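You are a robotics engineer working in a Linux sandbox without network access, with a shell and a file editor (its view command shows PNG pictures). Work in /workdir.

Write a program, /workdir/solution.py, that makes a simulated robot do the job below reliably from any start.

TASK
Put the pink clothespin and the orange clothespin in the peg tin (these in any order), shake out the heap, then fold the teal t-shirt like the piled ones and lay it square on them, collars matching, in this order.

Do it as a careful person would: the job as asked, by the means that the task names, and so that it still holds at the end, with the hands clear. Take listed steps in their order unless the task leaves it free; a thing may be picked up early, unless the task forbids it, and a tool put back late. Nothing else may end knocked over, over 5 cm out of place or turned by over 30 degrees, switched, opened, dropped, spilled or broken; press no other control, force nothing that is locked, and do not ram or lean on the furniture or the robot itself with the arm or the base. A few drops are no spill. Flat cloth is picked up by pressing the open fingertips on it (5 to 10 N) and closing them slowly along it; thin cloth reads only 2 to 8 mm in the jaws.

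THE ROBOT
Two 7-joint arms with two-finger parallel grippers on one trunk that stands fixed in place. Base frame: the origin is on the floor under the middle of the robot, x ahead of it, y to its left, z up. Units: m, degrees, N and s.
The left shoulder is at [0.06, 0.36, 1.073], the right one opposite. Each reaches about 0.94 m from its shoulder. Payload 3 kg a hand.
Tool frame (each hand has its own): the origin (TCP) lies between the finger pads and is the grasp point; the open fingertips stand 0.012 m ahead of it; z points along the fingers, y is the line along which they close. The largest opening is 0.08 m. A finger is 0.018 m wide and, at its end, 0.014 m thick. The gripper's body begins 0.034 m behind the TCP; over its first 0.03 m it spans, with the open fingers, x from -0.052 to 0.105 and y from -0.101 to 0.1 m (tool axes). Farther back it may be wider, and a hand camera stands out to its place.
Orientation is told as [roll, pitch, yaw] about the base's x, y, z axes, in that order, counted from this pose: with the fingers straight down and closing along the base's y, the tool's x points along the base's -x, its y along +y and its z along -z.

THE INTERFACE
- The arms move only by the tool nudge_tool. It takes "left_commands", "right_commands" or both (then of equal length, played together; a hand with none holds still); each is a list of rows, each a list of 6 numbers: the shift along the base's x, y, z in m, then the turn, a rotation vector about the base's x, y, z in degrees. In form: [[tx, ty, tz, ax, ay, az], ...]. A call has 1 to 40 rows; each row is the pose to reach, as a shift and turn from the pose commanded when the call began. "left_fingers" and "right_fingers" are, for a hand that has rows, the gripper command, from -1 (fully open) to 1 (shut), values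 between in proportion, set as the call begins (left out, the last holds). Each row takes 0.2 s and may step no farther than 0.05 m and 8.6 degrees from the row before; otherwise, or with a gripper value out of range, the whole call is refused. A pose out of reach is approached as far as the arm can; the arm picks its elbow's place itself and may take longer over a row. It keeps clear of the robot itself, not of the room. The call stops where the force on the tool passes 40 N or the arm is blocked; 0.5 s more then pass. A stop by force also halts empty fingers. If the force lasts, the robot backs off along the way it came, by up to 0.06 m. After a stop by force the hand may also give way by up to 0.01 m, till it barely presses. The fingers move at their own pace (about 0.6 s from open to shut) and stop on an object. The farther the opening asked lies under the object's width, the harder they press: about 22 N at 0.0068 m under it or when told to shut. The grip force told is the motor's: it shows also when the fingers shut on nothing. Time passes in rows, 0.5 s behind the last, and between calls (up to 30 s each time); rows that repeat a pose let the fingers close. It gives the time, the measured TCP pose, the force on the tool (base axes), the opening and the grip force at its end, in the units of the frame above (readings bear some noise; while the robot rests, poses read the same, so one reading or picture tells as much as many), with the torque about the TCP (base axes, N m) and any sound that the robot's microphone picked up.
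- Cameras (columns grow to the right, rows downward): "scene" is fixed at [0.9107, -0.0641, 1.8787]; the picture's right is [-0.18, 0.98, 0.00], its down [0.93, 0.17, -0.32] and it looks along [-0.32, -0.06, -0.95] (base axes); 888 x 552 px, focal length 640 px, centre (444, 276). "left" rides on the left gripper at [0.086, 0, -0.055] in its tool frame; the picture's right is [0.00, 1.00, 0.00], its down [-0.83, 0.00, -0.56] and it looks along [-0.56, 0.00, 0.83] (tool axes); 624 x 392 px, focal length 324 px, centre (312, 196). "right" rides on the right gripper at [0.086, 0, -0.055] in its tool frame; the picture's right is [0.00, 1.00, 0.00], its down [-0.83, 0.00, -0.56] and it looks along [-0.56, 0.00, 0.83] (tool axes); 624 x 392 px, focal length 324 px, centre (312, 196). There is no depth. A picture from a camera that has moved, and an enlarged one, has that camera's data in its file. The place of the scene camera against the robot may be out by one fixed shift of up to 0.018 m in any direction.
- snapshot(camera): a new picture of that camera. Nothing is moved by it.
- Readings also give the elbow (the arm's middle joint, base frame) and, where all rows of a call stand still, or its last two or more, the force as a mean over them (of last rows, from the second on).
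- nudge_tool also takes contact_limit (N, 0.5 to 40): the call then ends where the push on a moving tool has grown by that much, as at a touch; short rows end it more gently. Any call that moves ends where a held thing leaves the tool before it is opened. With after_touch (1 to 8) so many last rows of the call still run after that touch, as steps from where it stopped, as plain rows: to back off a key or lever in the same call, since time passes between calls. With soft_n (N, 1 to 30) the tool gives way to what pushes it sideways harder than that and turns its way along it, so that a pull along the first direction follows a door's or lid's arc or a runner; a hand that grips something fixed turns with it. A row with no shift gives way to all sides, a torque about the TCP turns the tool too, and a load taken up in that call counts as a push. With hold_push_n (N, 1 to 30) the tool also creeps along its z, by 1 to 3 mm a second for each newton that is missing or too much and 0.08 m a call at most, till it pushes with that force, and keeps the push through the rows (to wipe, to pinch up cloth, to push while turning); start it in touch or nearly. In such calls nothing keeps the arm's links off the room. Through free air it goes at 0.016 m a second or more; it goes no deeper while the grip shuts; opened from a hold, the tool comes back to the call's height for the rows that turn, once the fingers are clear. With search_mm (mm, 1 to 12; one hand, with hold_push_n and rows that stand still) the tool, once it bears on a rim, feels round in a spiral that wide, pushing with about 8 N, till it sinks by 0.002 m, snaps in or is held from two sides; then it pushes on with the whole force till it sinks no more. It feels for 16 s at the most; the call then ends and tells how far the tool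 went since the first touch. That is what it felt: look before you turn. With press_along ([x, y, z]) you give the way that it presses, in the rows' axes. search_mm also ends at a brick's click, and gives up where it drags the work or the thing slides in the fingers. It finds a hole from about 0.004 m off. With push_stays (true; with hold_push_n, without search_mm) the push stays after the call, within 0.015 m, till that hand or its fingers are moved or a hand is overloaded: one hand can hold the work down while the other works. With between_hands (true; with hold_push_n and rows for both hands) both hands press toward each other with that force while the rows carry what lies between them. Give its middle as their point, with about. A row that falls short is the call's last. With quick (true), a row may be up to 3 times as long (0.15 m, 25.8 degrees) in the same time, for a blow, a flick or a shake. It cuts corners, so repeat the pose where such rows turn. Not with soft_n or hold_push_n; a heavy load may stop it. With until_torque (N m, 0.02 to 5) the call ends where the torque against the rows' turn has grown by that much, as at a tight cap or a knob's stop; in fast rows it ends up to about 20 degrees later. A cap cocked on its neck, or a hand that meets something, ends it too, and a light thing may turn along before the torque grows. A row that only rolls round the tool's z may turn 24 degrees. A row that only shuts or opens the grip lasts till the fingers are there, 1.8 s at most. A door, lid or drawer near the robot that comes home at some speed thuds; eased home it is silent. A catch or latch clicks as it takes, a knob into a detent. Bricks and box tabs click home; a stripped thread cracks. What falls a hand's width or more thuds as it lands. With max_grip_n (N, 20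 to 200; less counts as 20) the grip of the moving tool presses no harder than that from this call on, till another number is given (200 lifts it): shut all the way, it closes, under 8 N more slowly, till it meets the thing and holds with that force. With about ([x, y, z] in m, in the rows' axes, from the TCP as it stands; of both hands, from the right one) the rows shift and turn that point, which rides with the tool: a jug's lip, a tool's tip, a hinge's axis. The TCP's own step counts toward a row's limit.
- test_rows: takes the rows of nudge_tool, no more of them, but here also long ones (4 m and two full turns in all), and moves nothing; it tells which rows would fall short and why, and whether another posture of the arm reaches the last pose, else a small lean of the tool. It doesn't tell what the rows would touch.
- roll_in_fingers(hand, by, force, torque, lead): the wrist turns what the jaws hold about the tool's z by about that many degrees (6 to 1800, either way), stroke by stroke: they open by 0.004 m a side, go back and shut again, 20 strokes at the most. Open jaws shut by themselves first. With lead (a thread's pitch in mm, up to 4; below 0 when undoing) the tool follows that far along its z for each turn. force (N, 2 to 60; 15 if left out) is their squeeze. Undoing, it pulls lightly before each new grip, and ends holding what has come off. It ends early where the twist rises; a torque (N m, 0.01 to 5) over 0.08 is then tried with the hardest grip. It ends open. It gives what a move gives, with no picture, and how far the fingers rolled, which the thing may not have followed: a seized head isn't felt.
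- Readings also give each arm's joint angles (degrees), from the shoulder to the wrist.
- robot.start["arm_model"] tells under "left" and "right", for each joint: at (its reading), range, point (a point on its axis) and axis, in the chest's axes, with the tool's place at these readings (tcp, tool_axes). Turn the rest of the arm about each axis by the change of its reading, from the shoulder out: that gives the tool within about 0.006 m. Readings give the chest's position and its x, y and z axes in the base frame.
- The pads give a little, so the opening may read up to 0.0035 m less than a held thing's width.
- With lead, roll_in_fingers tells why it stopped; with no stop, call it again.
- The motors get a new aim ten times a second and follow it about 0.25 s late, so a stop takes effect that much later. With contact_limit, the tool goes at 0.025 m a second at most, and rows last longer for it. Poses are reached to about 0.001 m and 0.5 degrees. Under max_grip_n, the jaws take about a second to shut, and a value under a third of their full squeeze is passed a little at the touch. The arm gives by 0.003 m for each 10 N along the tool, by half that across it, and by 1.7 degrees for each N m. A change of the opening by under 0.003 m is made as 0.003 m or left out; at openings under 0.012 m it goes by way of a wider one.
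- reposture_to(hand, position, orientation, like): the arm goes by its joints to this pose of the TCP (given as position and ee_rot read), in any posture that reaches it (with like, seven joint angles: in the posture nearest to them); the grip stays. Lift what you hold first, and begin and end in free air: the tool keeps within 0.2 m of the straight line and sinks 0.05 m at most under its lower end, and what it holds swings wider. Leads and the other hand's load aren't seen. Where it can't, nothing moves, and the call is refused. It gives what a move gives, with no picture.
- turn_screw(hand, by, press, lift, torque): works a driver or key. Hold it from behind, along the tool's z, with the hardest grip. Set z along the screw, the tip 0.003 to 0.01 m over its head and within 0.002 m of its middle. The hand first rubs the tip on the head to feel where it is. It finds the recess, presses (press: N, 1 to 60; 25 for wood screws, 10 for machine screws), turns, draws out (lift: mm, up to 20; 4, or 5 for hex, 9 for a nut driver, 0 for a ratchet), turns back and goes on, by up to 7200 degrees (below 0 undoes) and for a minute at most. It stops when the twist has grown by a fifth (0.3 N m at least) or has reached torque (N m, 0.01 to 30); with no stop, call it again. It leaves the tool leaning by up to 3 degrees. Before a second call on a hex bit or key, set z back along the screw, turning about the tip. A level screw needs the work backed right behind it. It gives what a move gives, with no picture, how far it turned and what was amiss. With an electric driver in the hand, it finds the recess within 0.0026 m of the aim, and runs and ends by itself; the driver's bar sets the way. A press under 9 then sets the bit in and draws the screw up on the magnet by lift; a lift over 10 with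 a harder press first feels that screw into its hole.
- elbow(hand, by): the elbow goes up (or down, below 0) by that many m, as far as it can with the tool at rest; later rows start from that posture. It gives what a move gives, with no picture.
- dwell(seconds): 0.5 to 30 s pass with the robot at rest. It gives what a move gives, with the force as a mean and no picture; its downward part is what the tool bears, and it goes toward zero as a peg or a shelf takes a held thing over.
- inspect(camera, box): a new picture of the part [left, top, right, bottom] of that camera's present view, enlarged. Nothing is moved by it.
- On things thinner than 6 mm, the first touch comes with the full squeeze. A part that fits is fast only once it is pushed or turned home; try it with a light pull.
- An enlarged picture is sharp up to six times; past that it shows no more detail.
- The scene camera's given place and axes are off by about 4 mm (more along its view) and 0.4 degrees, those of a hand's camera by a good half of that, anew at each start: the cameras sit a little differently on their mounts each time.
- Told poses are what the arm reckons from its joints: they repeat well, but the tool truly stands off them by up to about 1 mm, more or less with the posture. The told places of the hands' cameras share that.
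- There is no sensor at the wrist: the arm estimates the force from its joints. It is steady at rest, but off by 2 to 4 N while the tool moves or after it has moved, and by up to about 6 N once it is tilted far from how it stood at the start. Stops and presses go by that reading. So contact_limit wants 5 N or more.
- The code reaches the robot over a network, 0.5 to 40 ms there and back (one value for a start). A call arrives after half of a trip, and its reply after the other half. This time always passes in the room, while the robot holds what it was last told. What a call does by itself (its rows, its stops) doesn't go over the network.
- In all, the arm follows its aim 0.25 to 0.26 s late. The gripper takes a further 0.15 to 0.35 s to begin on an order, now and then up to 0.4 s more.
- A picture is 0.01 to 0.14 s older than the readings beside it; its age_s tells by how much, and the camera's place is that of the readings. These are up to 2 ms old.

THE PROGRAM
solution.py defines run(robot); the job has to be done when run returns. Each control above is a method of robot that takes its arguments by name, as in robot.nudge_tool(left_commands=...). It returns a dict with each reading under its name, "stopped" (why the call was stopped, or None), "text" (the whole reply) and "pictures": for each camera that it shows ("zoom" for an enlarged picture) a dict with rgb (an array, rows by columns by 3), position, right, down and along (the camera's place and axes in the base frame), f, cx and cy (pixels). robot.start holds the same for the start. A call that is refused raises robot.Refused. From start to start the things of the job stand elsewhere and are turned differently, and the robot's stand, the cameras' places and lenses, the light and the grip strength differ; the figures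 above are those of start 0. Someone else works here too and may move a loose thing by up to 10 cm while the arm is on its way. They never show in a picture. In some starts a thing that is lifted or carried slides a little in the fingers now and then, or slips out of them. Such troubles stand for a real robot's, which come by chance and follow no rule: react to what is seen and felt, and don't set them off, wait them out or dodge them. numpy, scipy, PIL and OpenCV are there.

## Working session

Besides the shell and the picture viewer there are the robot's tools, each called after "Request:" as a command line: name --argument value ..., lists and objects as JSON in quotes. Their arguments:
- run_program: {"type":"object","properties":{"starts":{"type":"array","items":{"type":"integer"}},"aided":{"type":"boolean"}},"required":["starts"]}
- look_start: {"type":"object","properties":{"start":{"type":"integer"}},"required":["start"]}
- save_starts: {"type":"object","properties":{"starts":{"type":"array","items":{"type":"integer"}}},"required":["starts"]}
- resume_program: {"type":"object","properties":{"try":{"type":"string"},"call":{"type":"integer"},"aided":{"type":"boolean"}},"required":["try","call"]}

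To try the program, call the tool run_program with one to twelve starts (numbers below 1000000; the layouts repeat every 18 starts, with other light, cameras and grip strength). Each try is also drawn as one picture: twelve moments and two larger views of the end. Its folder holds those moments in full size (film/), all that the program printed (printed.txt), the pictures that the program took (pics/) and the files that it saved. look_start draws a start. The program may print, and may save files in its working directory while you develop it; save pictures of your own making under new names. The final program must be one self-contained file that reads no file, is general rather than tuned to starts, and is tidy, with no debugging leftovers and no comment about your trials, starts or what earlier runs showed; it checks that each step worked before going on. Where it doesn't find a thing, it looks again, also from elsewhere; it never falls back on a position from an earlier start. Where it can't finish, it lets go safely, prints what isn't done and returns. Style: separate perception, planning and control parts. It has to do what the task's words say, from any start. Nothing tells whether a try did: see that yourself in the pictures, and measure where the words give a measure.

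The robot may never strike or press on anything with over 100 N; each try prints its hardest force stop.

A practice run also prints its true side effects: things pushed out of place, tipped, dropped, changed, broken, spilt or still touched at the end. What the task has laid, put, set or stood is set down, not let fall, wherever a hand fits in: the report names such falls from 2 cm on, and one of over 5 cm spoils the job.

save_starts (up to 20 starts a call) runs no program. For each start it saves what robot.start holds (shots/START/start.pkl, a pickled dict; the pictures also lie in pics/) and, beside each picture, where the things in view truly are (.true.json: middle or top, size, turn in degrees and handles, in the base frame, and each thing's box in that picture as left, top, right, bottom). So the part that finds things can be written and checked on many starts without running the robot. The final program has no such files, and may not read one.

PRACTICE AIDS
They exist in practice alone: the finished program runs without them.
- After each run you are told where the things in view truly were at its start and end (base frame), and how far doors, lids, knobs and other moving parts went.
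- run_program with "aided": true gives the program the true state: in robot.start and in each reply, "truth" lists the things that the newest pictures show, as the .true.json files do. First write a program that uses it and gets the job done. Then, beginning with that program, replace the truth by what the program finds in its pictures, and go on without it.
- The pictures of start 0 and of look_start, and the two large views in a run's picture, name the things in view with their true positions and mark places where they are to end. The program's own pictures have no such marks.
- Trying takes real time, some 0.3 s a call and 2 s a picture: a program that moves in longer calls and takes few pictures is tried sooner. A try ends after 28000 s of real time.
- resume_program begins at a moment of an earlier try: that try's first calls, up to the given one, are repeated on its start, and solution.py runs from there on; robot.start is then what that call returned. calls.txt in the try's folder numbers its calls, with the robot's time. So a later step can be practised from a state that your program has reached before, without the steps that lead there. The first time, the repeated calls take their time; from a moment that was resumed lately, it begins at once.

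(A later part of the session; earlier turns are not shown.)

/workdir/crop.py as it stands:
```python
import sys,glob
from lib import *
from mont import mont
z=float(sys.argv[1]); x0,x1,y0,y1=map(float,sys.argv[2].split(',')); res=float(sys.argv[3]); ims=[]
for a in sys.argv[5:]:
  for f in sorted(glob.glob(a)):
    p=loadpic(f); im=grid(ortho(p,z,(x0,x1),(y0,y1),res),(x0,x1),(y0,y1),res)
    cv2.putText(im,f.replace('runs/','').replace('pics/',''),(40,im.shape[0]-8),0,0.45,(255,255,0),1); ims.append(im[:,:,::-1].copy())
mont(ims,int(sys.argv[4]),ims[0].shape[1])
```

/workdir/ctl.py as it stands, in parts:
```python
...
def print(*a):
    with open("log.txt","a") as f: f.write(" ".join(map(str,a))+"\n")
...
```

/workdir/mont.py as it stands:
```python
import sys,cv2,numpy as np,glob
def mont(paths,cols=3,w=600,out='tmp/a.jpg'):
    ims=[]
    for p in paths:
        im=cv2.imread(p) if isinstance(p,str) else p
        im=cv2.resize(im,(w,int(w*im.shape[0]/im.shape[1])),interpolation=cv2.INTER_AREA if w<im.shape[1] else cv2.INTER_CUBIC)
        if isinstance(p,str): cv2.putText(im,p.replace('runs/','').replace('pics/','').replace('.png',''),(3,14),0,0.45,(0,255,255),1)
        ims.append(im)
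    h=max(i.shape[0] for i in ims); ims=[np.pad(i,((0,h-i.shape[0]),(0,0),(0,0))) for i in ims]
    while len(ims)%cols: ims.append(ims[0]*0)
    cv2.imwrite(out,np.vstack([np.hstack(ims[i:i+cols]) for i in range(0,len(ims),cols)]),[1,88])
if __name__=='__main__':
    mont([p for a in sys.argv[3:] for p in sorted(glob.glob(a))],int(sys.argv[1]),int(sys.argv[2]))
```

View /workdir/tmp/a.jpg

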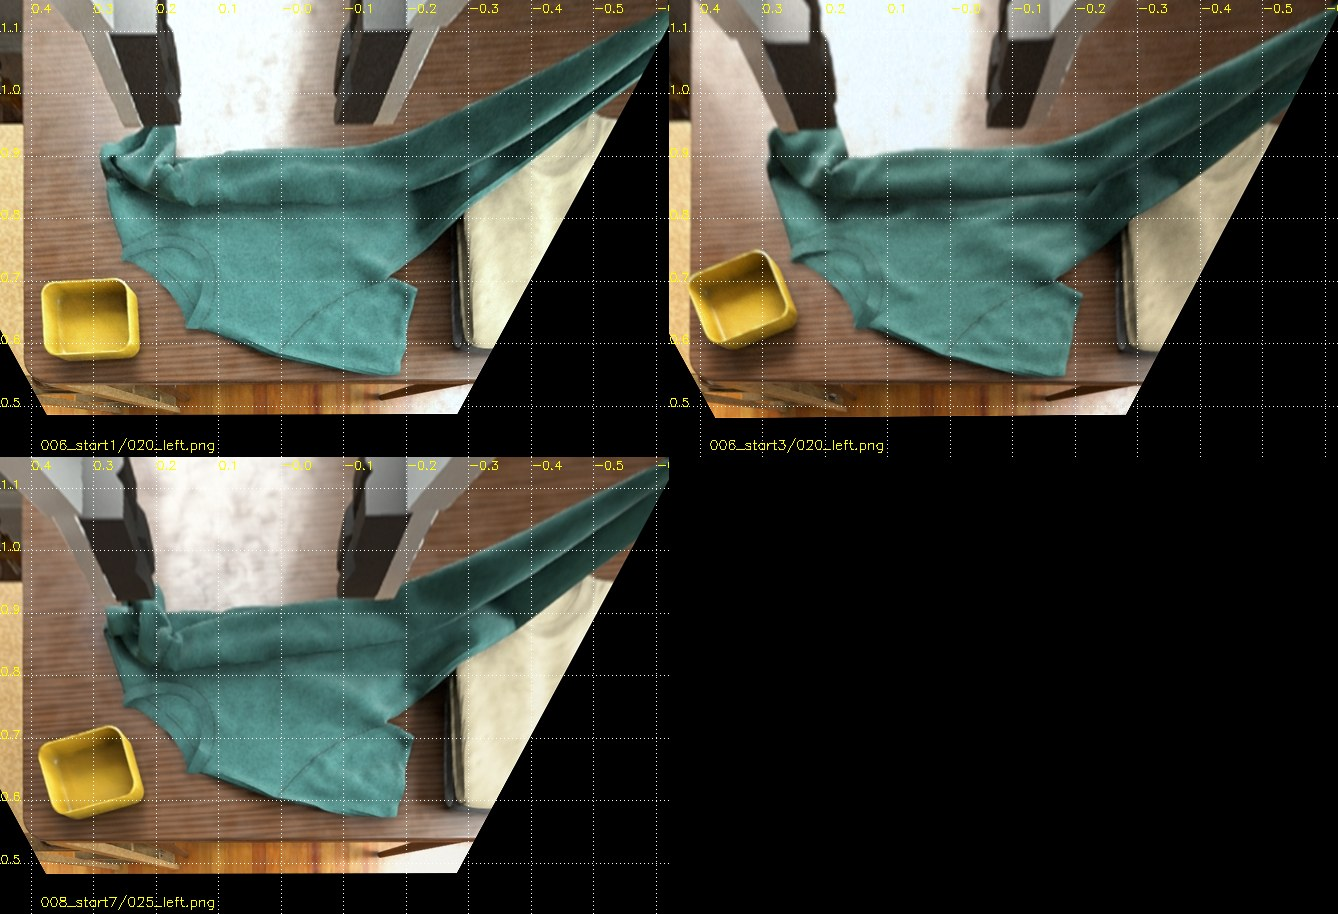

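```bash
cd /workdir; grep -h SHIRT runs/0{06_start17,06_start2,10_start7,11_start7,12_start7,16_start7}/{log,printed}.txt 2>/dev/null | cut -c1-260 | awk 'NR%2==0' | head -40; python - <<'E'
import json
for t in json.load(open('shots/7/pics/000_scene.true.json'))['things']: print(t)
E
```

```text
   SHIRT [[0.815, -0.417, 0.826], [0.885, -0.228, 0.757], [0.855, 0.171, 0.765], [0.695, -0.209, 0.751]] [0.848, 0.083, 0.752] 0.26 [[0.844, 0.167, 0.767], [0.811, -0.45, 0.858], [0.867, -0.464, 0.851], [0.898, 0.145, 0.771]] 0.967
   SHIRT [[0.664, -0.485, 0.821], [0.84, -0.439, 0.811], [0.753, -0.255, 0.768], [0.669, 0.041, 1.011]] [0.819, -0.032, 0.752] 0.33 [[0.679, 0.055, 1.02], [0.656, -0.512, 0.856], [0.841, -0.442, 0.797], [0.9, -0.043, 0.752]] 1.033
   SHIRT [[0.622, -0.489, 0.791], [0.843, -0.44, 0.808], [0.754, -0.258, 0.767], [0.516, -0.11, 0.671]] [0.808, -0.032, 0.752] 0.5 [[0.89, -0.04, 0.752], [0.532, -0.054, 0.741], [0.567, -0.53, 0.777], [0.843, -0.441, 0.794]] 0.842
   SHIRT [[0.797, -0.492, 0.791], [0.731, -0.422, 0.791], [0.657, -0.181, 0.751], [0.792, -0.123, 0.799]] [0.871, -0.008, 0.802] 0.41 [[0.74, -0.057, 0.76], [0.58, -0.479, 0.789], [0.891, -0.468, 0.869], [0.938, -0.036, 0.888]] 0.998
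   SHIRT [[0.757, -0.494, 0.791], [0.7, -0.421, 0.79], [0.624, -0.197, 0.751], [0.706, -0.11, 0.779]] [0.739, 0.019, 0.762] 0.31 [[0.642, 0.01, 0.766], [0.568, -0.49, 0.765], [0.783, -0.488, 0.794], [0.748, 0.023, 0.762]] 0.843
   SHIRT [[0.817, -0.421, 0.833], [0.876, -0.231, 0.751], [0.85, 0.187, 0.754], [0.694, -0.209, 0.751]] [0.842, 0.084, 0.752] 0.26 [[0.836, 0.18, 0.758], [0.808, -0.448, 0.867], [0.873, -0.464, 0.868], [0.923, 0.16, 0.782]] 0.967
   SHIRT [[0.656, -0.524, 0.831], [0.883, -0.385, 0.855], [0.72, -0.331, 0.794], [0.825, -0.54, 0.78]] [0.7, -0.461, 0.791] 0.14 [[0.723, -0.322, 0.803], [0.633, -0.523, 0.893], [0.857, -0.554, 0.783], [0.927, -0.377, 0.808]] 0.974
   SHIRT [[0.633, -0.519, 0.791], [0.838, -0.416, 0.884], [0.72, -0.331, 0.794], [0.825, -0.541, 0.78]] [0.7, -0.461, 0.791] 0.18 [[0.584, -0.416, 0.797], [0.58, -0.555, 0.803], [0.858, -0.554, 0.779], [0.91, -0.364, 0.822]] 0.884
   SHIRT [[0.633, -0.519, 0.791], [0.838, -0.416, 0.884], [0.72, -0.331, 0.794], [0.825, -0.541, 0.78]] [0.7, -0.461, 0.791] 0.18 [[0.584, -0.416, 0.797], [0.58, -0.555, 0.803], [0.858, -0.554, 0.779], [0.91, -0.364, 0.822]] 0.884
   SHIRT [[0.633, -0.519, 0.791], [0.838, -0.416, 0.884], [0.72, -0.331, 0.794], [0.825, -0.541, 0.78]] [0.7, -0.461, 0.791] 0.18 [[0.584, -0.416, 0.797], [0.58, -0.555, 0.803], [0.858, -0.554, 0.779], [0.91, -0.364, 0.822]] 0.884
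   SHIRT [[0.57, -0.483, 1.218], [0.548, -0.426, 0.927], [0.637, 0.026, 0.803], [0.559, 0.042, 1.093]] [0.61, 0.187, 1.129] 0.16 [[0.601, 0.205, 1.061], [0.582, -0.511, 1.31], [0.586, -0.513, 1.301], [0.623, 0.187, 1.21]] 1.31
   SHIRT [[0.661, -0.514, 0.791], [0.667, -0.453, 0.791], [0.629, -0.006, 0.751], [0.755, 0.014, 0.767]] [0.717, 0.172, 0.752] 0.5 [[0.811, 0.157, 0.761], [0.584, 0.154, 0.758], [0.581, -0.54, 0.807], [0.795, -0.508, 0.805]] 0.81
   SHIRT [[0.558, -0.491, 0.752], [0.989, -0.445, 0.764], [0.996, 0.069, 0.751], [0.662, 0.03, 0.751]] [0.739, 0.177, 0.752] 0.84 [[1.03, 0.077, 0.758], [0.552, 0.133, 0.769], [0.558, -0.491, 0.752], [0.994, -0.451, 0.753]] 0.802
   SHIRT [[0.67, -0.492, 0.792], [0.734, -0.423, 0.791], [0.716, 0.028, 0.751], [0.763, 0.035, 0.763]] [0.727, 0.188, 0.752] 0.57 [[0.833, 0.183, 0.767], [0.588, 0.16, 0.763], [0.587, -0.514, 0.806], [0.841, -0.479, 0.797]] 0.81
   SHIRT [[0.527, -0.479, 0.718], [0.953, -0.449, 0.802], [0.988, 0.071, 0.751], [0.635, 0.034, 0.751]] [0.711, 0.18, 0.752] 0.82 [[1.008, 0.084, 0.766], [0.514, 0.139, 0.748], [0.527, -0.479, 0.718], [0.963, -0.456, 0.796]] 0.802
   SHIRT [[0.549, -0.042, 0.85], [0.773, -0.223, 0.857], [0.843, -0.274, 0.918], [0.561, -0.01, 0.892]] [0.707, -0.113, 0.836] 0.11 [[0.568, 0.06, 0.906], [0.499, -0.041, 1.125], [0.852, -0.281, 0.948], [0.894, -0.182, 0.907]] 1.184
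   SHIRT [[0.758, -0.017, 0.752], [0.758, -0.294, 0.796], [0.693, -0.378, 0.791], [0.716, 0.019, 0.751]] [0.778, -0.183, 0.752] 0.38 [[0.741, 0.038, 0.751], [0.472, -0.007, 0.766], [0.481, -0.396, 0.764], [0.711, -0.396, 0.802]] 0.84
   SHIRT [[0.725, -0.022, 0.876], [0.758, -0.293, 0.795], [0.693, -0.378, 0.791], [0.74, 0.003, 0.751]] [0.778, -0.149, 0.793] 0.35 [[0.734, 0.028, 0.792], [0.468, -0.013, 0.778], [0.505, -0.387, 0.712], [0.711, -0.396, 0.802]] 0.905
   SHIRT [[0.851, -0.152, 1.259], [0.867, -0.043, 0.829], [0.786, -0.039, 0.764], [0.881, -0.114, 1.122]] [0.805, -0.191, 1.109] 0.11 [[0.894, 0.114, 1.213], [0.78, 0.169, 0.9], [0.796, -0.194, 1.042], [0.865, -0.162, 1.26]] 1.285
   SHIRT [[0.865, -0.142, 0.754], [0.721, -0.049, 0.752], [0.665, -0.05, 0.751], [0.741, -0.113, 0.751]] [0.696, -0.198, 0.752] 0.32 [[0.873, 0.121, 0.764], [0.592, 0.171, 0.771], [0.564, -0.183, 0.762], [0.885, -0.162, 0.762]] 0.8
   SHIRT [[0.86, -0.144, 0.756], [0.721, -0.049, 0.752], [0.665, -0.05, 0.751], [0.741, -0.112, 0.751]] [0.694, -0.199, 0.752] 0.33 [[0.867, 0.124, 0.767], [0.592, 0.171, 0.771], [0.564, -0.183, 0.761], [0.884, -0.165, 0.759]] 0.8
{'name': 'pink clothespin', 'centre': [0.642, -0.59, 0.758], 'size': [0.018, 0.076, 0.016], 'yaw': -80.0, 'tilt': 0, 'foot_top_z': [0.75, 0.766], 'box': [495, 455, 528, 473]}
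{'name': 'peg tin inside', 'top': [0.639, 0.294, 0.754], 'size': [0.124, 0.104], 'yaw': -74.0}
{'name': 'orange clothespin', 'centre': [0.75, -0.579, 0.758], 'size': [0.018, 0.076, 0.016], 'yaw': -81.0, 'tilt': 0, 'foot_top_z': [0.75, 0.766], 'box': [539, 441, 571, 459]}
{'name': 'teal t-shirt', 'centre': [0.724, 0.005, 0.791], 'corners': [[0.789, 0.09, 0.808], [0.624, 0.069, 0.758], [0.649, -0.124, 0.759], [0.827, -0.066, 0.759]], 'top_z': 0.881, 'own_corners': [[0.629, -0.008, 0.759], [0.732, 0.027, 0.751], [0.638, -0.102, 0.758], [0.649, 0.069, 0.751]], 'lies_open': 0.12, 'neck': [0.83, -0.029, 0.754], 'box': [448, 167, 541, 271]}
{'name': 'folded beige t-shirt', 'centre': [0.762, -0.393, 0.779], 'size': [0.286, 0.372, 0.02], 'yaw': -88.0, 'tilt': 0, 'foot_top_z': [0.77, 0.789], 'box': [461, 300, 626, 446]}
{'name': 'folded grey t-shirt', 'centre': [0.769, -0.4, 0.759], 'size': [0.286, 0.372, 0.02], 'yaw': -91.0, 'tilt': 0, 'foot_top_z': [0.746, 0.772], 'box': [461, 329, 614, 443]}
```

```bash
cd /workdir; for s in 0 1 2 3 4 7 11 17; do echo == $s; python - <<E
import json
t=[t for t in json.load(open('shots/$s/pics/000_scene.true.json'))['things'] if 'teal' in t['name']][0]; print(t['centre'],t['own_corners'],t['neck'])
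E
cat runs/006_start$s/log.txt runs/006_start$s/printed.txt 2>/dev/null| grep -E "SHIRT|close|diag|Error|stop" | head -6 | cut -c1-230; done
```

```text
== 0
[0.724, 0.005, 0.791] [[0.629, -0.008, 0.759], [0.732, 0.027, 0.751], [0.638, -0.102, 0.758], [0.649, 0.069, 0.751]] [0.83, -0.029, 0.754]
[3.1s rt3]  stop=None
[5.8s rt16] above stop=None
[7.5s rt54] touch stop=stopped in row 1 (left hand): the force on the tool changed by as much as was asked; the commanded pose now lies on the row's line, as far along as the tool got
[9.4s rt84] close stop=None
[14.3s rt164] up stop=None
[16.6s rt189] tail stop=None
== 1
[0.724, 0.005, 0.791] [[0.629, -0.008, 0.759], [0.732, 0.027, 0.751], [0.638, -0.102, 0.758], [0.649, 0.069, 0.751]] [0.83, -0.029, 0.754]
[3.0s rt4]  stop=None
[5.6s rt16] above stop=None
[7.3s rt53] touch stop=stopped in row 1 (left hand): the force on the tool changed by as much as was asked; the commanded pose now lies on the row's line, as far along as the tool got
[9.2s rt86] close stop=None
[14.1s rt167] up stop=None
[17.0s rt198] tail stop=None
== 2
[0.736, -0.025, 0.791] [[0.831, -0.012, 0.759], [0.728, -0.047, 0.751], [0.822, 0.082, 0.758], [0.811, -0.089, 0.751]] [0.63, 0.009, 0.754]
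[3.7s rt4]  stop=None
[6.4s rt17] above stop=None
[8.2s rt55] touch stop=stopped in row 1 (left hand): the force on the tool changed by as much as was asked; the commanded pose now lies on the row's line, as far along as the tool got
[10.5s rt92] close stop=None
[15.4s rt165] up stop=None
[17.6s rt189] tail stop=None
== 3
[0.724, 0.005, 0.791] [[0.629, -0.008, 0.759], [0.732, 0.027, 0.751], [0.638, -0.102, 0.758], [0.649, 0.069, 0.751]] [0.83, -0.029, 0.754]
[3.0s rt4]  stop=None
[5.5s rt13] above stop=None
[7.3s rt41] touch stop=stopped in row 1 (left hand): the force on the tool changed by as much as was asked; the commanded pose now lies on the row's line, as far along as the tool got
[10.2s rt79] close stop=None
[15.1s rt164] up stop=None
[17.4s rt189] tail stop=None
== 4
[0.736, -0.025, 0.791] [[0.831, -0.012, 0.759], [0.728, -0.047, 0.751], [0.822, 0.082, 0.758], [0.811, -0.089, 0.751]] [0.63, 0.009, 0.754]
[3.0s rt4]  stop=None
[6.7s rt15] above stop=None
[8.4s rt43] touch stop=stopped in row 1 (left hand): the force on the tool changed by as much as was asked; the commanded pose now lies on the row's line, as far along as the tool got
[13.9s rt108] close stop=None
[18.9s rt183] up stop=None
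[21.0s rt203] tail stop=None
== 7
[0.724, 0.005, 0.791] [[0.629, -0.008, 0.759], [0.732, 0.027, 0.751], [0.638, -0.102, 0.758], [0.649, 0.069, 0.751]] [0.83, -0.029, 0.754]
[3.1s rt4]  stop=None
[5.8s rt16] above stop=None
[7.6s rt53] touch stop=stopped in row 1 (left hand): the force on the tool changed by as much as was asked; the commanded pose now lies on the row's line, as far along as the tool got
[9.6s rt85] close stop=None
[14.5s rt170] up stop=None
[17.4s rt201] tail stop=None
== 11
[0.736, -0.025, 0.791] [[0.831, -0.012, 0.759], [0.728, -0.047, 0.751], [0.822, 0.082, 0.758], [0.811, -0.089, 0.751]] [0.63, 0.009, 0.754]
[3.0s rt4]  stop=None
[6.7s rt18] above stop=None
[8.4s rt54] touch stop=stopped in row 1 (left hand): the force on the tool changed by as much as was asked; the commanded pose now lies on the row's line, as far along as the tool got
[10.3s rt83] close stop=None
[15.2s rt155] up stop=None
[17.3s rt180] tail stop=None
== 17
[0.736, -0.025, 0.791] [[0.831, -0.012, 0.759], [0.728, -0.047, 0.751], [0.822, 0.082, 0.758], [0.811, -0.089, 0.751]] [0.63, 0.009, 0.754]
[3.0s rt4]  stop=None
[5.5s rt17] above stop=None
[7.2s rt53] touch stop=stopped in row 1 (left hand): the force on the tool changed by as much as was asked; the commanded pose now lies on the row's line, as far along as the tool got
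[10.1s rt98] close stop=None
[15.0s rt174] up stop=None
[17.1s rt208] tail stop=None
```

```bash
cd /workdir; python crop.py 0.755 0.5,0.9,-0.35,0.25 0.0014 3 'runs/006_start[012347]/pics/009_right.png' 'runs/006_start1[17]/pics/009_right.png'; ls runs/006_start0/pics runs/006_start0/film
```

```text
runs/006_start0/film:
00_0s.png
01_6s.png
02_14s.png
03_14s.png
04_20s.png
05_27s.png
06_35s.png
07_40s.png
08_48s.png
09_48s.png
10_48s.png
11_48s.png

runs/006_start0/pics:
000_left.json
000_left.png
000_right.json
000_right.png
000_scene.json
000_scene.png
009_right.json
009_right.png
021_left.json
021_left.png
027_scene.json
027_scene.png
```

View /workdir/tmp/a.jpg

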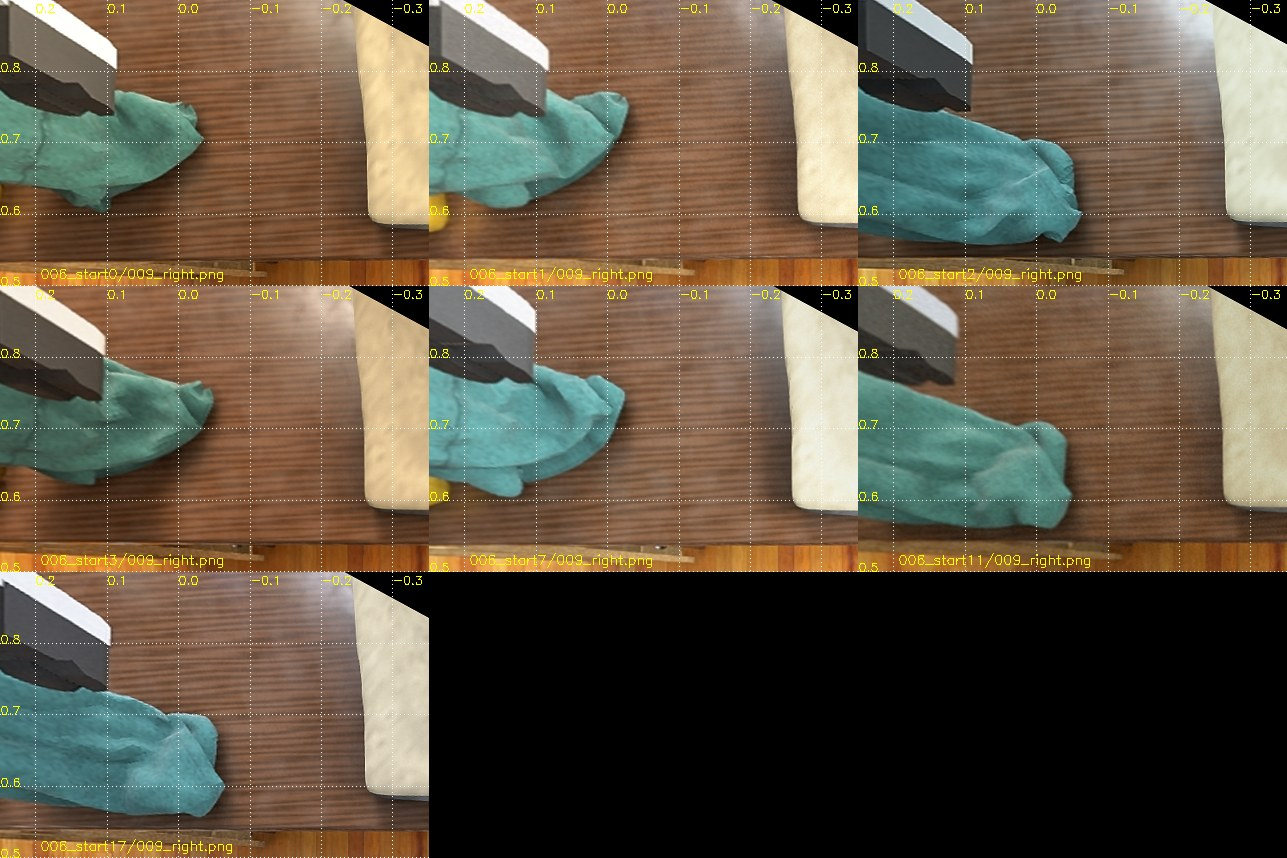

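```bash
cd /workdir; for s in 0 1 2 4 11 17; do echo == $s; cat runs/006_start$s/log.txt runs/006_start$s/printed.txt 2>/dev/null| grep -E "SHIRT" | head -2 | cut -c1-150;  grep -A2 -E "close|diag" runs/006_start$s/log.txt | head -12| cut -c1-130 | grep -v "^--" | sed -n '2p;6p;8,9p'; done; python crop.py 0.755 0.42,1.15,-0.62,0.45 0.002 2 'runs/006_start2/pics/020_left.png' 'runs/006_start1[17]/pics/020_left.png' 'runs/006_start7/pics/020_left.png'
```

```text
== 0
   SHIRT [[0.756, -0.018, 0.759], [0.636, 0.08, 0.849], [0.647, 0.138, 1.376], [0.693, -0.015, 0.753]] [0.613, 0.178, 1.03] 0.09 [[0.651, 0.222, 0.796
   SHIRT [[0.85, -0.393, 0.936], [0.769, -0.131, 0.751], [0.861, 0.253, 0.751], [0.842, -0.397, 0.885]] [0.828, -0.052, 0.76] 0.23 [[0.881, 0.246, 0.7
     l [0.641, -0.0983, 0.7655] [0.3, 0.0, 0.1] F [2.2, 1.4, 1.3] gap 0.0026 q [33.8, 58.5, 6.2, 73.7, -7.4, 48.3, 42.0]
     r [0.756, -0.0081, 0.7689] [0.4, -0.4, 90.0] F [0.7, -1.5, 3.8] gap 0.0038 q [27.0, 68.4, -0.5, 54.1, 1.2, 57.6, -63.8]
     l [0.5595, 0.3495, 1.2989] [34.6, 0.0, -89.7] F [1.3, -0.6, 1.9] gap 0.0026 q [49.2, -37.7, -35.4, 125.0, -35.2, 55.5, -64.1]
     r [0.5596, -0.3805, 1.2986] [-35.0, 0.1, 89.8] F [2.3, 0.7, 0.3] gap 0.0035 q [16.5, -30.5, -15.2, 126.9, -11.3, 47.9, -83.9]
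== 1
   SHIRT [[0.763, -0.025, 0.758], [0.636, 0.094, 0.85], [0.648, 0.137, 1.375], [0.688, 0.002, 0.76]] [0.566, 0.141, 1.04] 0.09 [[0.625, 0.213, 0.802],
   SHIRT [[0.848, -0.387, 0.937], [0.744, -0.115, 0.751], [0.964, 0.197, 0.775], [0.557, -0.154, 0.751]] [0.695, 0.193, 0.752] 0.46 [[0.736, 0.261, 0.
     l [0.641, -0.0984, 0.7665] [0.2, -0.1, 0.0] F [-0.4, 0.8, -0.1] gap 0.0023 q [35.3, 58.3, 4.2, 73.8, -5.0, 48.2, 40.8]
     r [0.7631, -0.0154, 0.7674] [0.2, -0.4, 90.1] F [0.4, -0.9, 2.9] gap 0.003 q [26.6, 69.7, -1.2, 52.0, 1.8, 58.4, -64.8]
     l [0.5592, 0.3497, 1.2987] [34.9, -0.2, -89.9] F [3.0, 0.0, -2.2] gap 0.0023 q [51.5, -39.1, -36.9, 125.1, -37.1, 56.1, -62.9
     r [0.5592, -0.3805, 1.299] [-35.3, 0.1, 89.8] F [-2.8, -0.7, -0.4] gap 0.003 q [17.3, -30.8, -15.9, 127.2, -12.0, 47.6, -83.5
== 2
   SHIRT [[0.582, 0.008, 0.754], [0.646, 0.163, 0.806], [0.649, 0.138, 1.377], [0.683, 0.094, 0.76]] [0.7, 0.105, 0.999] 0.11 [[0.6, 0.188, 0.934], [0
   SHIRT [[0.817, -0.421, 0.833], [0.876, -0.231, 0.751], [0.85, 0.187, 0.754], [0.694, -0.209, 0.751]] [0.842, 0.084, 0.752] 0.26 [[0.836, 0.18, 0.75
     l [0.8188, 0.0783, 0.7662] [-2.8, -7.5, 0.2] F [0.0, -0.9, 1.7] gap 0.0023 q [19.0, 71.2, 2.5, 51.6, -2.9, 49.3, 21.4]
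     r [0.5827, 0.0187, 0.7694] [-0.4, -0.1, 90.3] F [0.0, 0.8, 3.7] gap 0.0049 q [13.5, 46.1, 23.5, 102.5, -28.8, 37.0, -36.4]
     l [0.5586, 0.3435, 1.2991] [34.6, -0.7, -90.1] F [1.1, -18.6, -0.1] gap 0.0023 q [49.9, -38.0, -35.4, 125.1, -34.9, 55.4, -63
     r [0.5584, -0.3746, 1.2996] [-34.5, 0.1, 90.3] F [-0.4, 16.3, -1.8] gap 0.0046 q [-14.8, -29.8, 10.2, 126.6, 10.2, 48.6, -99.
== 4
   SHIRT [[0.618, 0.029, 0.751], [0.666, 0.158, 0.806], [0.648, 0.138, 1.377], [0.721, 0.106, 0.76]] [0.685, 0.069, 1.003] 0.11 [[0.618, 0.188, 0.952]
   SHIRT [[0.853, -0.393, 0.922], [0.898, -0.298, 0.8], [0.869, 0.174, 0.775], [0.685, -0.211, 0.751]] [0.833, 0.062, 0.752] 0.25 [[0.91, 0.147, 0.766
     l [0.819, 0.0786, 0.7662] [-3.2, -7.5, 0.3] F [0.7, 0.7, 1.1] gap 0.003 q [20.9, 71.2, -1.1, 51.7, 1.8, 49.0, 19.6]
     r [0.6186, 0.0399, 0.7741] [0.0, -0.1, 90.0] F [-0.9, -0.5, 3.8] gap 0.008 q [32.8, 48.0, 3.2, 92.4, -3.6, 39.7, -52.3]
     l [0.5591, 0.342, 1.2982] [34.6, -0.4, -90.8] F [1.6, -19.6, -1.0] gap 0.003 q [53.0, -39.1, -37.3, 124.8, -37.1, 56.5, -62.9
     r [0.5587, -0.3745, 1.2983] [-34.9, -0.1, 90.6] F [-0.2, 20.4, -1.2] gap 0.0068 q [14.2, -30.3, -13.0, 127.1, -9.0, 47.8, -85
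== 11
   SHIRT [[0.583, 0.026, 0.754], [0.625, 0.169, 0.807], [0.648, 0.138, 1.377], [0.696, 0.105, 0.755]] [0.706, 0.113, 1.0] 0.11 [[0.593, 0.189, 0.922],
   SHIRT [[0.832, -0.406, 0.924], [0.891, -0.187, 0.751], [0.87, 0.265, 0.784], [0.608, -0.168, 0.751]] [0.79, 0.144, 0.752] 0.34 [[0.852, 0.26, 0.769
     l [0.8191, 0.0779, 0.766] [-3.0, -7.9, 0.2] F [0.5, -2.4, 1.5] gap 0.0024 q [21.0, 71.0, -1.2, 52.0, 1.6, 48.6, 19.7]
     r [0.5836, 0.0362, 0.7697] [-0.4, 0.2, 89.9] F [0.5, 0.8, 1.6] gap 0.007 q [27.9, 44.7, 9.8, 100.5, -12.5, 35.6, -44.9]
     l [0.5596, 0.3483, 1.2997] [34.7, -0.5, -90.2] F [0.2, -6.3, -0.1] gap 0.0024 q [53.4, -39.7, -37.9, 124.6, -38.0, 56.9, -62.
     r [0.5579, -0.3796, 1.2988] [-34.5, 0.2, 90.1] F [-0.1, 4.5, -1.9] gap 0.006 q [4.1, -29.5, -5.3, 127.0, -2.6, 47.9, -90.3]
== 17
   SHIRT [[0.584, 0.018, 0.756], [0.63, 0.15, 0.806], [0.649, 0.138, 1.377], [0.685, 0.085, 0.76]] [0.708, 0.094, 1.002] 0.11 [[0.604, 0.186, 0.933], 
   SHIRT [[0.815, -0.417, 0.826], [0.885, -0.228, 0.757], [0.855, 0.171, 0.765], [0.695, -0.209, 0.751]] [0.848, 0.083, 0.752] 0.26 [[0.844, 0.167, 0.
     l [0.8194, 0.0782, 0.766] [-3.2, -7.5, 0.3] F [0.8, -1.6, 1.3] gap 0.0022 q [18.5, 71.3, 3.3, 51.5, -3.4, 49.1, 21.6]
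     r [0.5843, 0.0276, 0.7712] [-0.1, 0.0, 89.9] F [1.5, -0.7, 2.3] gap 0.0045 q [34.2, 43.3, 2.4, 101.9, -3.0, 34.8, -51.6]
     l [0.5587, 0.3422, 1.2992] [35.2, -0.8, -90.2] F [-0.4, -19.7, 2.4] gap 0.0022 q [49.0, -37.8, -34.8, 125.6, -34.5, 54.4, -63
     r [0.5595, -0.3738, 1.2988] [-34.8, -0.4, 90.6] F [1.0, 20.3, 0.1] gap 0.0045 q [15.2, -30.2, -13.7, 126.9, -9.2, 47.9, -85.3
```

View /workdir/tmp/a.jpg

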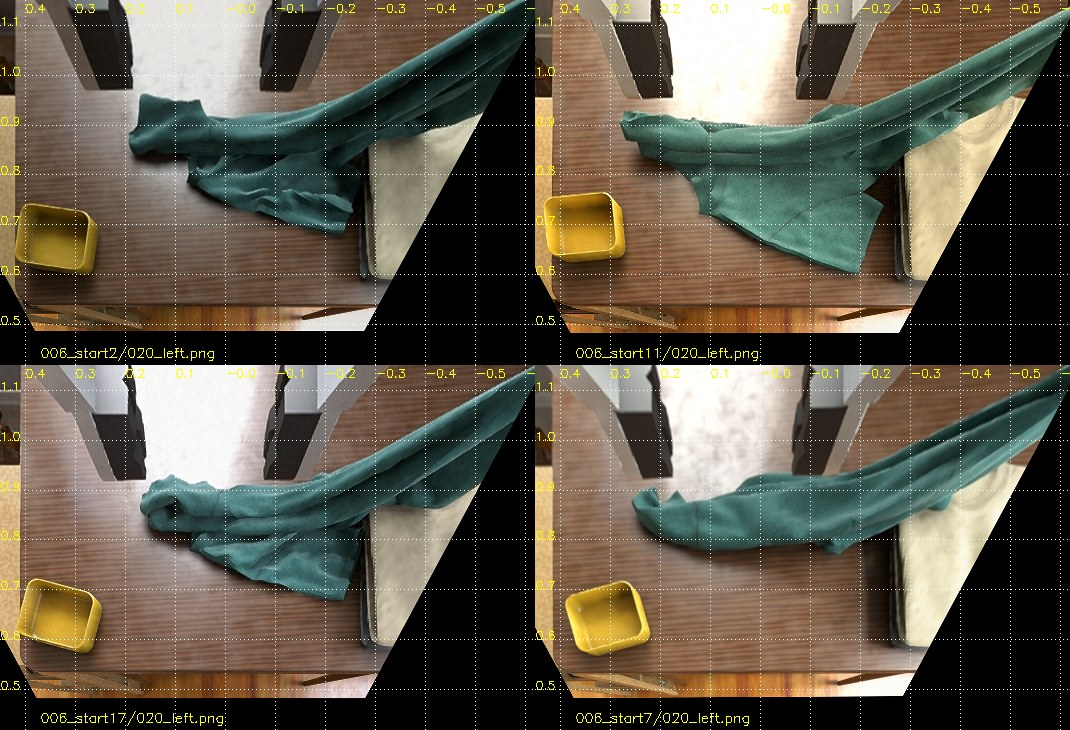

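```bash
cd /workdir; sed -n '/^def run/,$p' runs/005_start7/solution.py | head -24; for s in 1 3 5 7 11 17; do echo == $s; cat runs/005_start$s/log.txt runs/005_start$s/printed.txt 2>/dev/null| grep -E "SHIRT" | head -3 | cut -c1-150; ls runs/005_start$s/pics | grep png | tr '\n' ' '; done; head -30 runs/008_start7/calls.txt | cut -c1-150
```

```text
def run(robot):
    c=Ctl(robot); print('wall',time.time())
    var=int(round(robot.start['left_position'][0]*1e4))%2
    t=[x for x in robot.start['truth'] if x['name']=='teal t-shirt'][0]
    p=np.array(t['own_corners'][2]); ctr=np.array(t['centre'])
    p=p+0.015*(ctr-p)/np.linalg.norm(ctr-p)
    c.move('right',[0.5,-0.35,1.1],rpy(0,0,60))
    pinch(c,'left',p,0)
    c.path({'left':[([0.68,0.02,1.2],lean('left',[0.68,0],-30,45)),([0.66,0.0,1.6],lean('left',[0.66,0],-30,88))]},tag='up')
    P,R=c.cmd['left']
    c.rows({'left':[(P+[0,0,d],R) for d in (-0.04,0.03,-0.04,0.03,0,0)]},quick=True,tag='shake')
    c.path({'left':[([0.66,0.02,1.53],R),([0.62,0.24,1.40],lean('left',[0.62,0.24],-15,70))]},tag='tail')
    K=shirt(c,'right')
    p=K[0]+[0,0.02,0]
    pinch(c,'right',p,90,gap=0.06)
    c.snap('right')
    Rl=lean('left',[0.55,0.36],-90,35); Rr=lean('right',[0.55,-0.36],90,35)
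    c.path({'left':[([0.6,0.28,1.45],None),([0.56,0.35,1.36],Rl)],'right':[([0.6,-0.1,1.05],None),([0.56,-0.37,1.36],Rr)]},tag='diag',hold=3)
    K=shirt(c)
    c.path({'left':[([0.60,0.35,1.22],Rl),([0.84,0.33,1.02],Rl),([0.86,0.22,0.88],Rl)],'right':[([0.60,-0.37,1.22],Rr),([0.84,-0.37,1.02],Rr),([0.84,-0.37,0.95],Rr)]},tag='lay')
    K=shirt(c)
    c.move('left',f=fing(0.05),tag='open')
    c.path({'left':[([0.8,0.2,1.05],None),([0.55,0.05,1.1],rpy(0,0,0))]},tag='view')
    K=shirt(c,'left')
== 1
   SHIRT [[0.737, 0.091, 0.764], [0.602, 0.203, 0.895], [0.625, 0.239, 1.383], [0.658, 0.143, 0.754]] [0.578, 0.279, 1.068] 0.08
   SHIRT [[0.576, -0.397, 1.357], [0.587, -0.083, 1.014], [0.565, 0.364, 1.35], [0.566, -0.15, 0.869]] [0.579, 0.197, 1.013] 0.13
   SHIRT [[0.855, -0.397, 0.948], [0.768, -0.095, 0.752], [0.865, 0.234, 0.871], [0.584, -0.151, 0.751]] [0.714, 0.192, 0.752] 0.42
000_left.png 000_right.png 000_scene.png 010_right.png 015_right.png 018_scene.png 020_scene.png 024_left.png 029_left.png 032_scene.png 033_left.png 034_right.png == 3
   SHIRT [[0.752, 0.128, 0.763], [0.612, 0.205, 0.899], [0.625, 0.24, 1.382], [0.673, 0.155, 0.758]] [0.587, 0.286, 1.073] 0.08
   SHIRT [[0.571, -0.401, 1.34], [0.592, -0.074, 1.005], [0.565, 0.365, 1.35], [0.569, -0.148, 0.868]] [0.58, 0.198, 1.014] 0.13
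   SHIRT [[0.853, -0.403, 0.936], [0.752, -0.086, 0.751], [0.865, 0.236, 0.871], [0.585, -0.15, 0.751]] [0.718, 0.191, 0.752] 0.43
000_left.png 000_right.png 000_scene.png 010_right.png 015_right.png 018_scene.png 020_scene.png 024_left.png 029_left.png 032_scene.png 033_left.png 034_right.png == 5
   SHIRT [[0.683, -0.008, 0.764], [0.619, 0.259, 0.841], [0.632, 0.237, 1.397], [0.693, 0.187, 0.761]] [0.649, 0.17, 1.022] 0.12
   SHIRT [[0.559, -0.399, 1.362], [0.584, -0.075, 1.058], [0.568, 0.345, 1.348], [0.569, -0.136, 0.887]] [0.584, 0.211, 1.02] 0.13
   SHIRT [[0.84, -0.399, 0.952], [0.789, -0.093, 0.751], [0.868, 0.216, 0.869], [0.599, -0.139, 0.751]] [0.729, 0.201, 0.752] 0.41
000_left.png 000_right.png 000_scene.png 010_right.png 015_right.png 018_scene.png 020_scene.png 024_left.png 029_left.png 032_scene.png 033_left.png 034_right.png == 7
   SHIRT [[0.75, 0.119, 0.767], [0.6, 0.235, 0.896], [0.625, 0.239, 1.383], [0.665, 0.161, 0.755]] [0.604, 0.31, 1.071] 0.08
   SHIRT [[0.581, -0.401, 1.346], [0.585, -0.078, 1.009], [0.565, 0.366, 1.35], [0.57, -0.153, 0.872]] [0.578, 0.193, 1.013] 0.13
   SHIRT [[0.862, -0.4, 0.936], [0.755, -0.087, 0.751], [0.865, 0.236, 0.87], [0.589, -0.155, 0.751]] [0.718, 0.188, 0.752] 0.41
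000_left.png 000_right.png 000_scene.png 010_right.png 015_right.png 018_scene.png 020_scene.png 024_left.png 029_left.png 032_scene.png 033_left.png 034_right.png == 11
   SHIRT [[0.667, -0.007, 0.757], [0.548, 0.24, 0.851], [0.636, 0.236, 1.405], [0.687, 0.21, 0.759]] [0.643, 0.168, 1.026] 0.11
   SHIRT [[0.564, -0.387, 1.357], [0.585, -0.074, 1.061], [0.568, 0.338, 1.349], [0.564, -0.133, 0.893]] [0.579, 0.214, 1.026] 0.12
   SHIRT [[0.844, -0.388, 0.947], [0.785, -0.095, 0.751], [0.868, 0.209, 0.868], [0.6, -0.136, 0.751]] [0.729, 0.2, 0.752] 0.4
000_left.png 000_right.png 000_scene.png 010_right.png 015_right.png 018_scene.png 020_scene.png 024_left.png 029_left.png 032_scene.png 033_left.png 034_right.png == 17
   SHIRT [[0.694, 0.025, 0.761], [0.643, 0.255, 0.844], [0.634, 0.237, 1.405], [0.704, 0.186, 0.758]] [0.609, 0.157, 1.031] 0.11
   SHIRT [[0.574, -0.386, 1.364], [0.581, -0.082, 1.078], [0.568, 0.339, 1.35], [0.568, -0.138, 0.896]] [0.578, 0.207, 1.028] 0.11
   SHIRT [[0.853, -0.386, 0.954], [0.813, -0.112, 0.751], [0.867, 0.21, 0.87], [0.605, -0.141, 0.751]] [0.741, 0.194, 0.752] 0.38
000_left.png 000_right.png 000_scene.png 011_right.png 016_right.png 019_scene.png 021_scene.png 025_left.png 030_left.png 033_scene.png 034_left.png 035_right.png 1 2.1 s nudge_tool
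2 4.8 s nudge_tool
3 6.8 s nudge_tool
4 8.9 s nudge_tool
5 13.3 s nudge_tool
6 15.1 s nudge_tool
7 17.3 s nudge_tool
8 17.3 s snapshot
9 21.1 s nudge_tool
10 22.4 s nudge_tool
11 23.9 s nudge_tool
12 24.0 s snapshot
13 29.1 s nudge_tool
14 29.2 s snapshot
15 33.5 s nudge_tool
16 33.5 s snapshot
17 35.6 s nudge_tool
18 39.5 s nudge_tool
19 39.6 s snapshot
20 41.9 s nudge_tool
21 43.7 s nudge_tool
22 49.2 s nudge_tool
23 52.8 s nudge_tool
24 54.5 s nudge_tool
25 57.0 s nudge_tool
26 57.1 s snapshot
27 59.4 s nudge_tool
28 59.4 s snapshot
29 61.3 s nudge_tool
30 61.4 s snapshot
```

View /workdir/runs/005_start11/film.png

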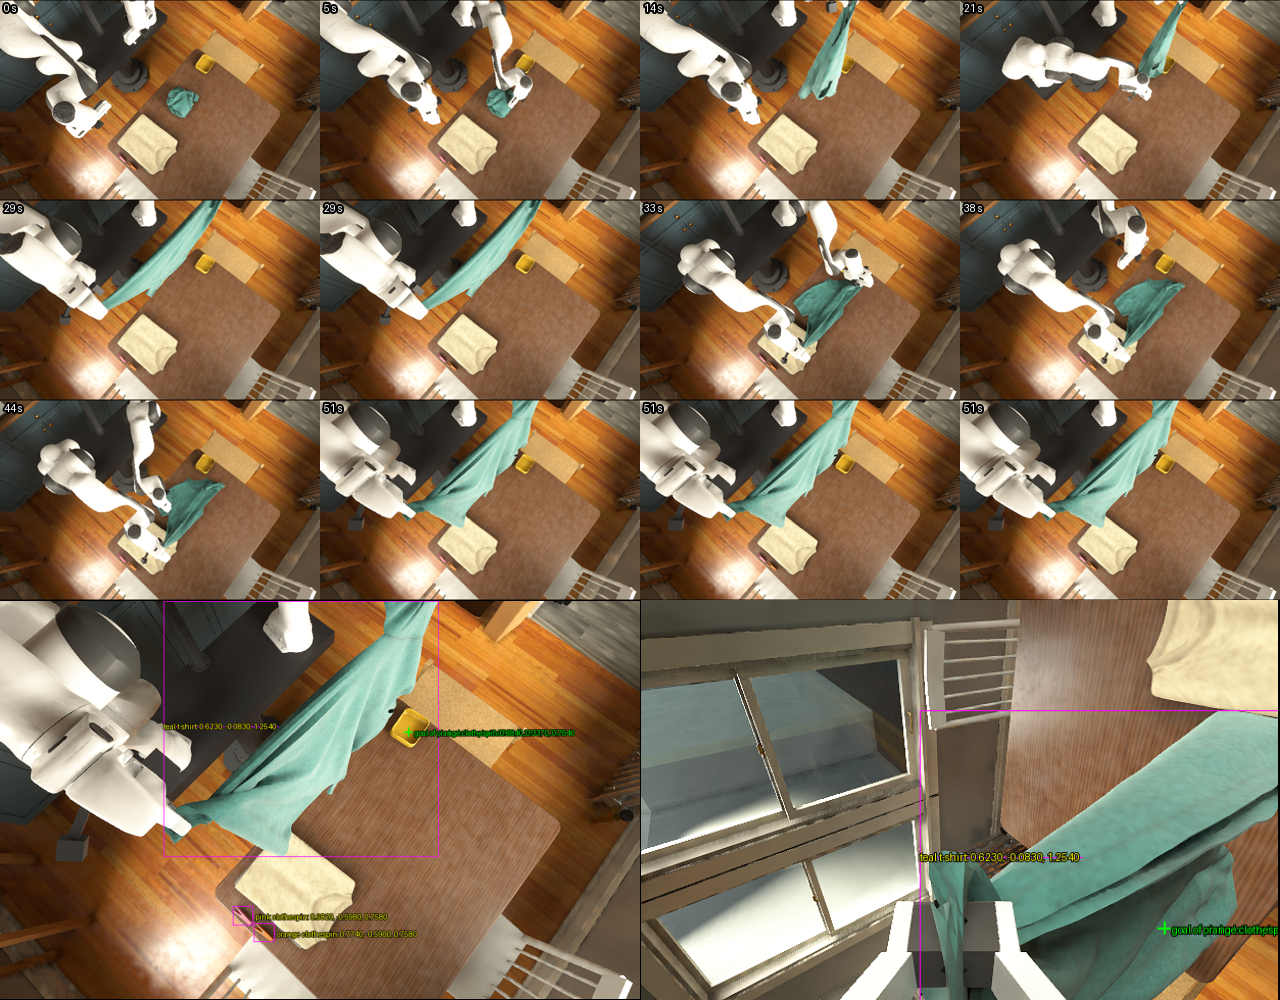

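```bash
cd /workdir; python crop.py 0.755 0.5,0.9,-0.2,0.35 0.0014 3 'runs/005_start[1357]/pics/010_right.png' 'runs/005_start11/pics/010_right.png' 'runs/005_start17/pics/011_right.png'; cp tmp/a.jpg tmp/b.jpg; python crop.py 0.755 0.5,1.05,-0.35,0.42 0.0018 3 'runs/005_start[1357]/pics/024_left.png' 'runs/005_start11/pics/024_left.png' 'runs/005_start17/pics/025_left.png'; python -c "
import cv2,numpy as np
a=cv2.imread('tmp/a.jpg');b=cv2.imread('tmp/b.jpg');w=max(a.shape[1],b.shape[1])
cv2.imwrite('tmp/a.jpg',np.vstack([np.pad(i,((0,0),(0,w-i.shape[1]),(0,0))) for i in (b,a)]))"
```

```text
(no output)
```

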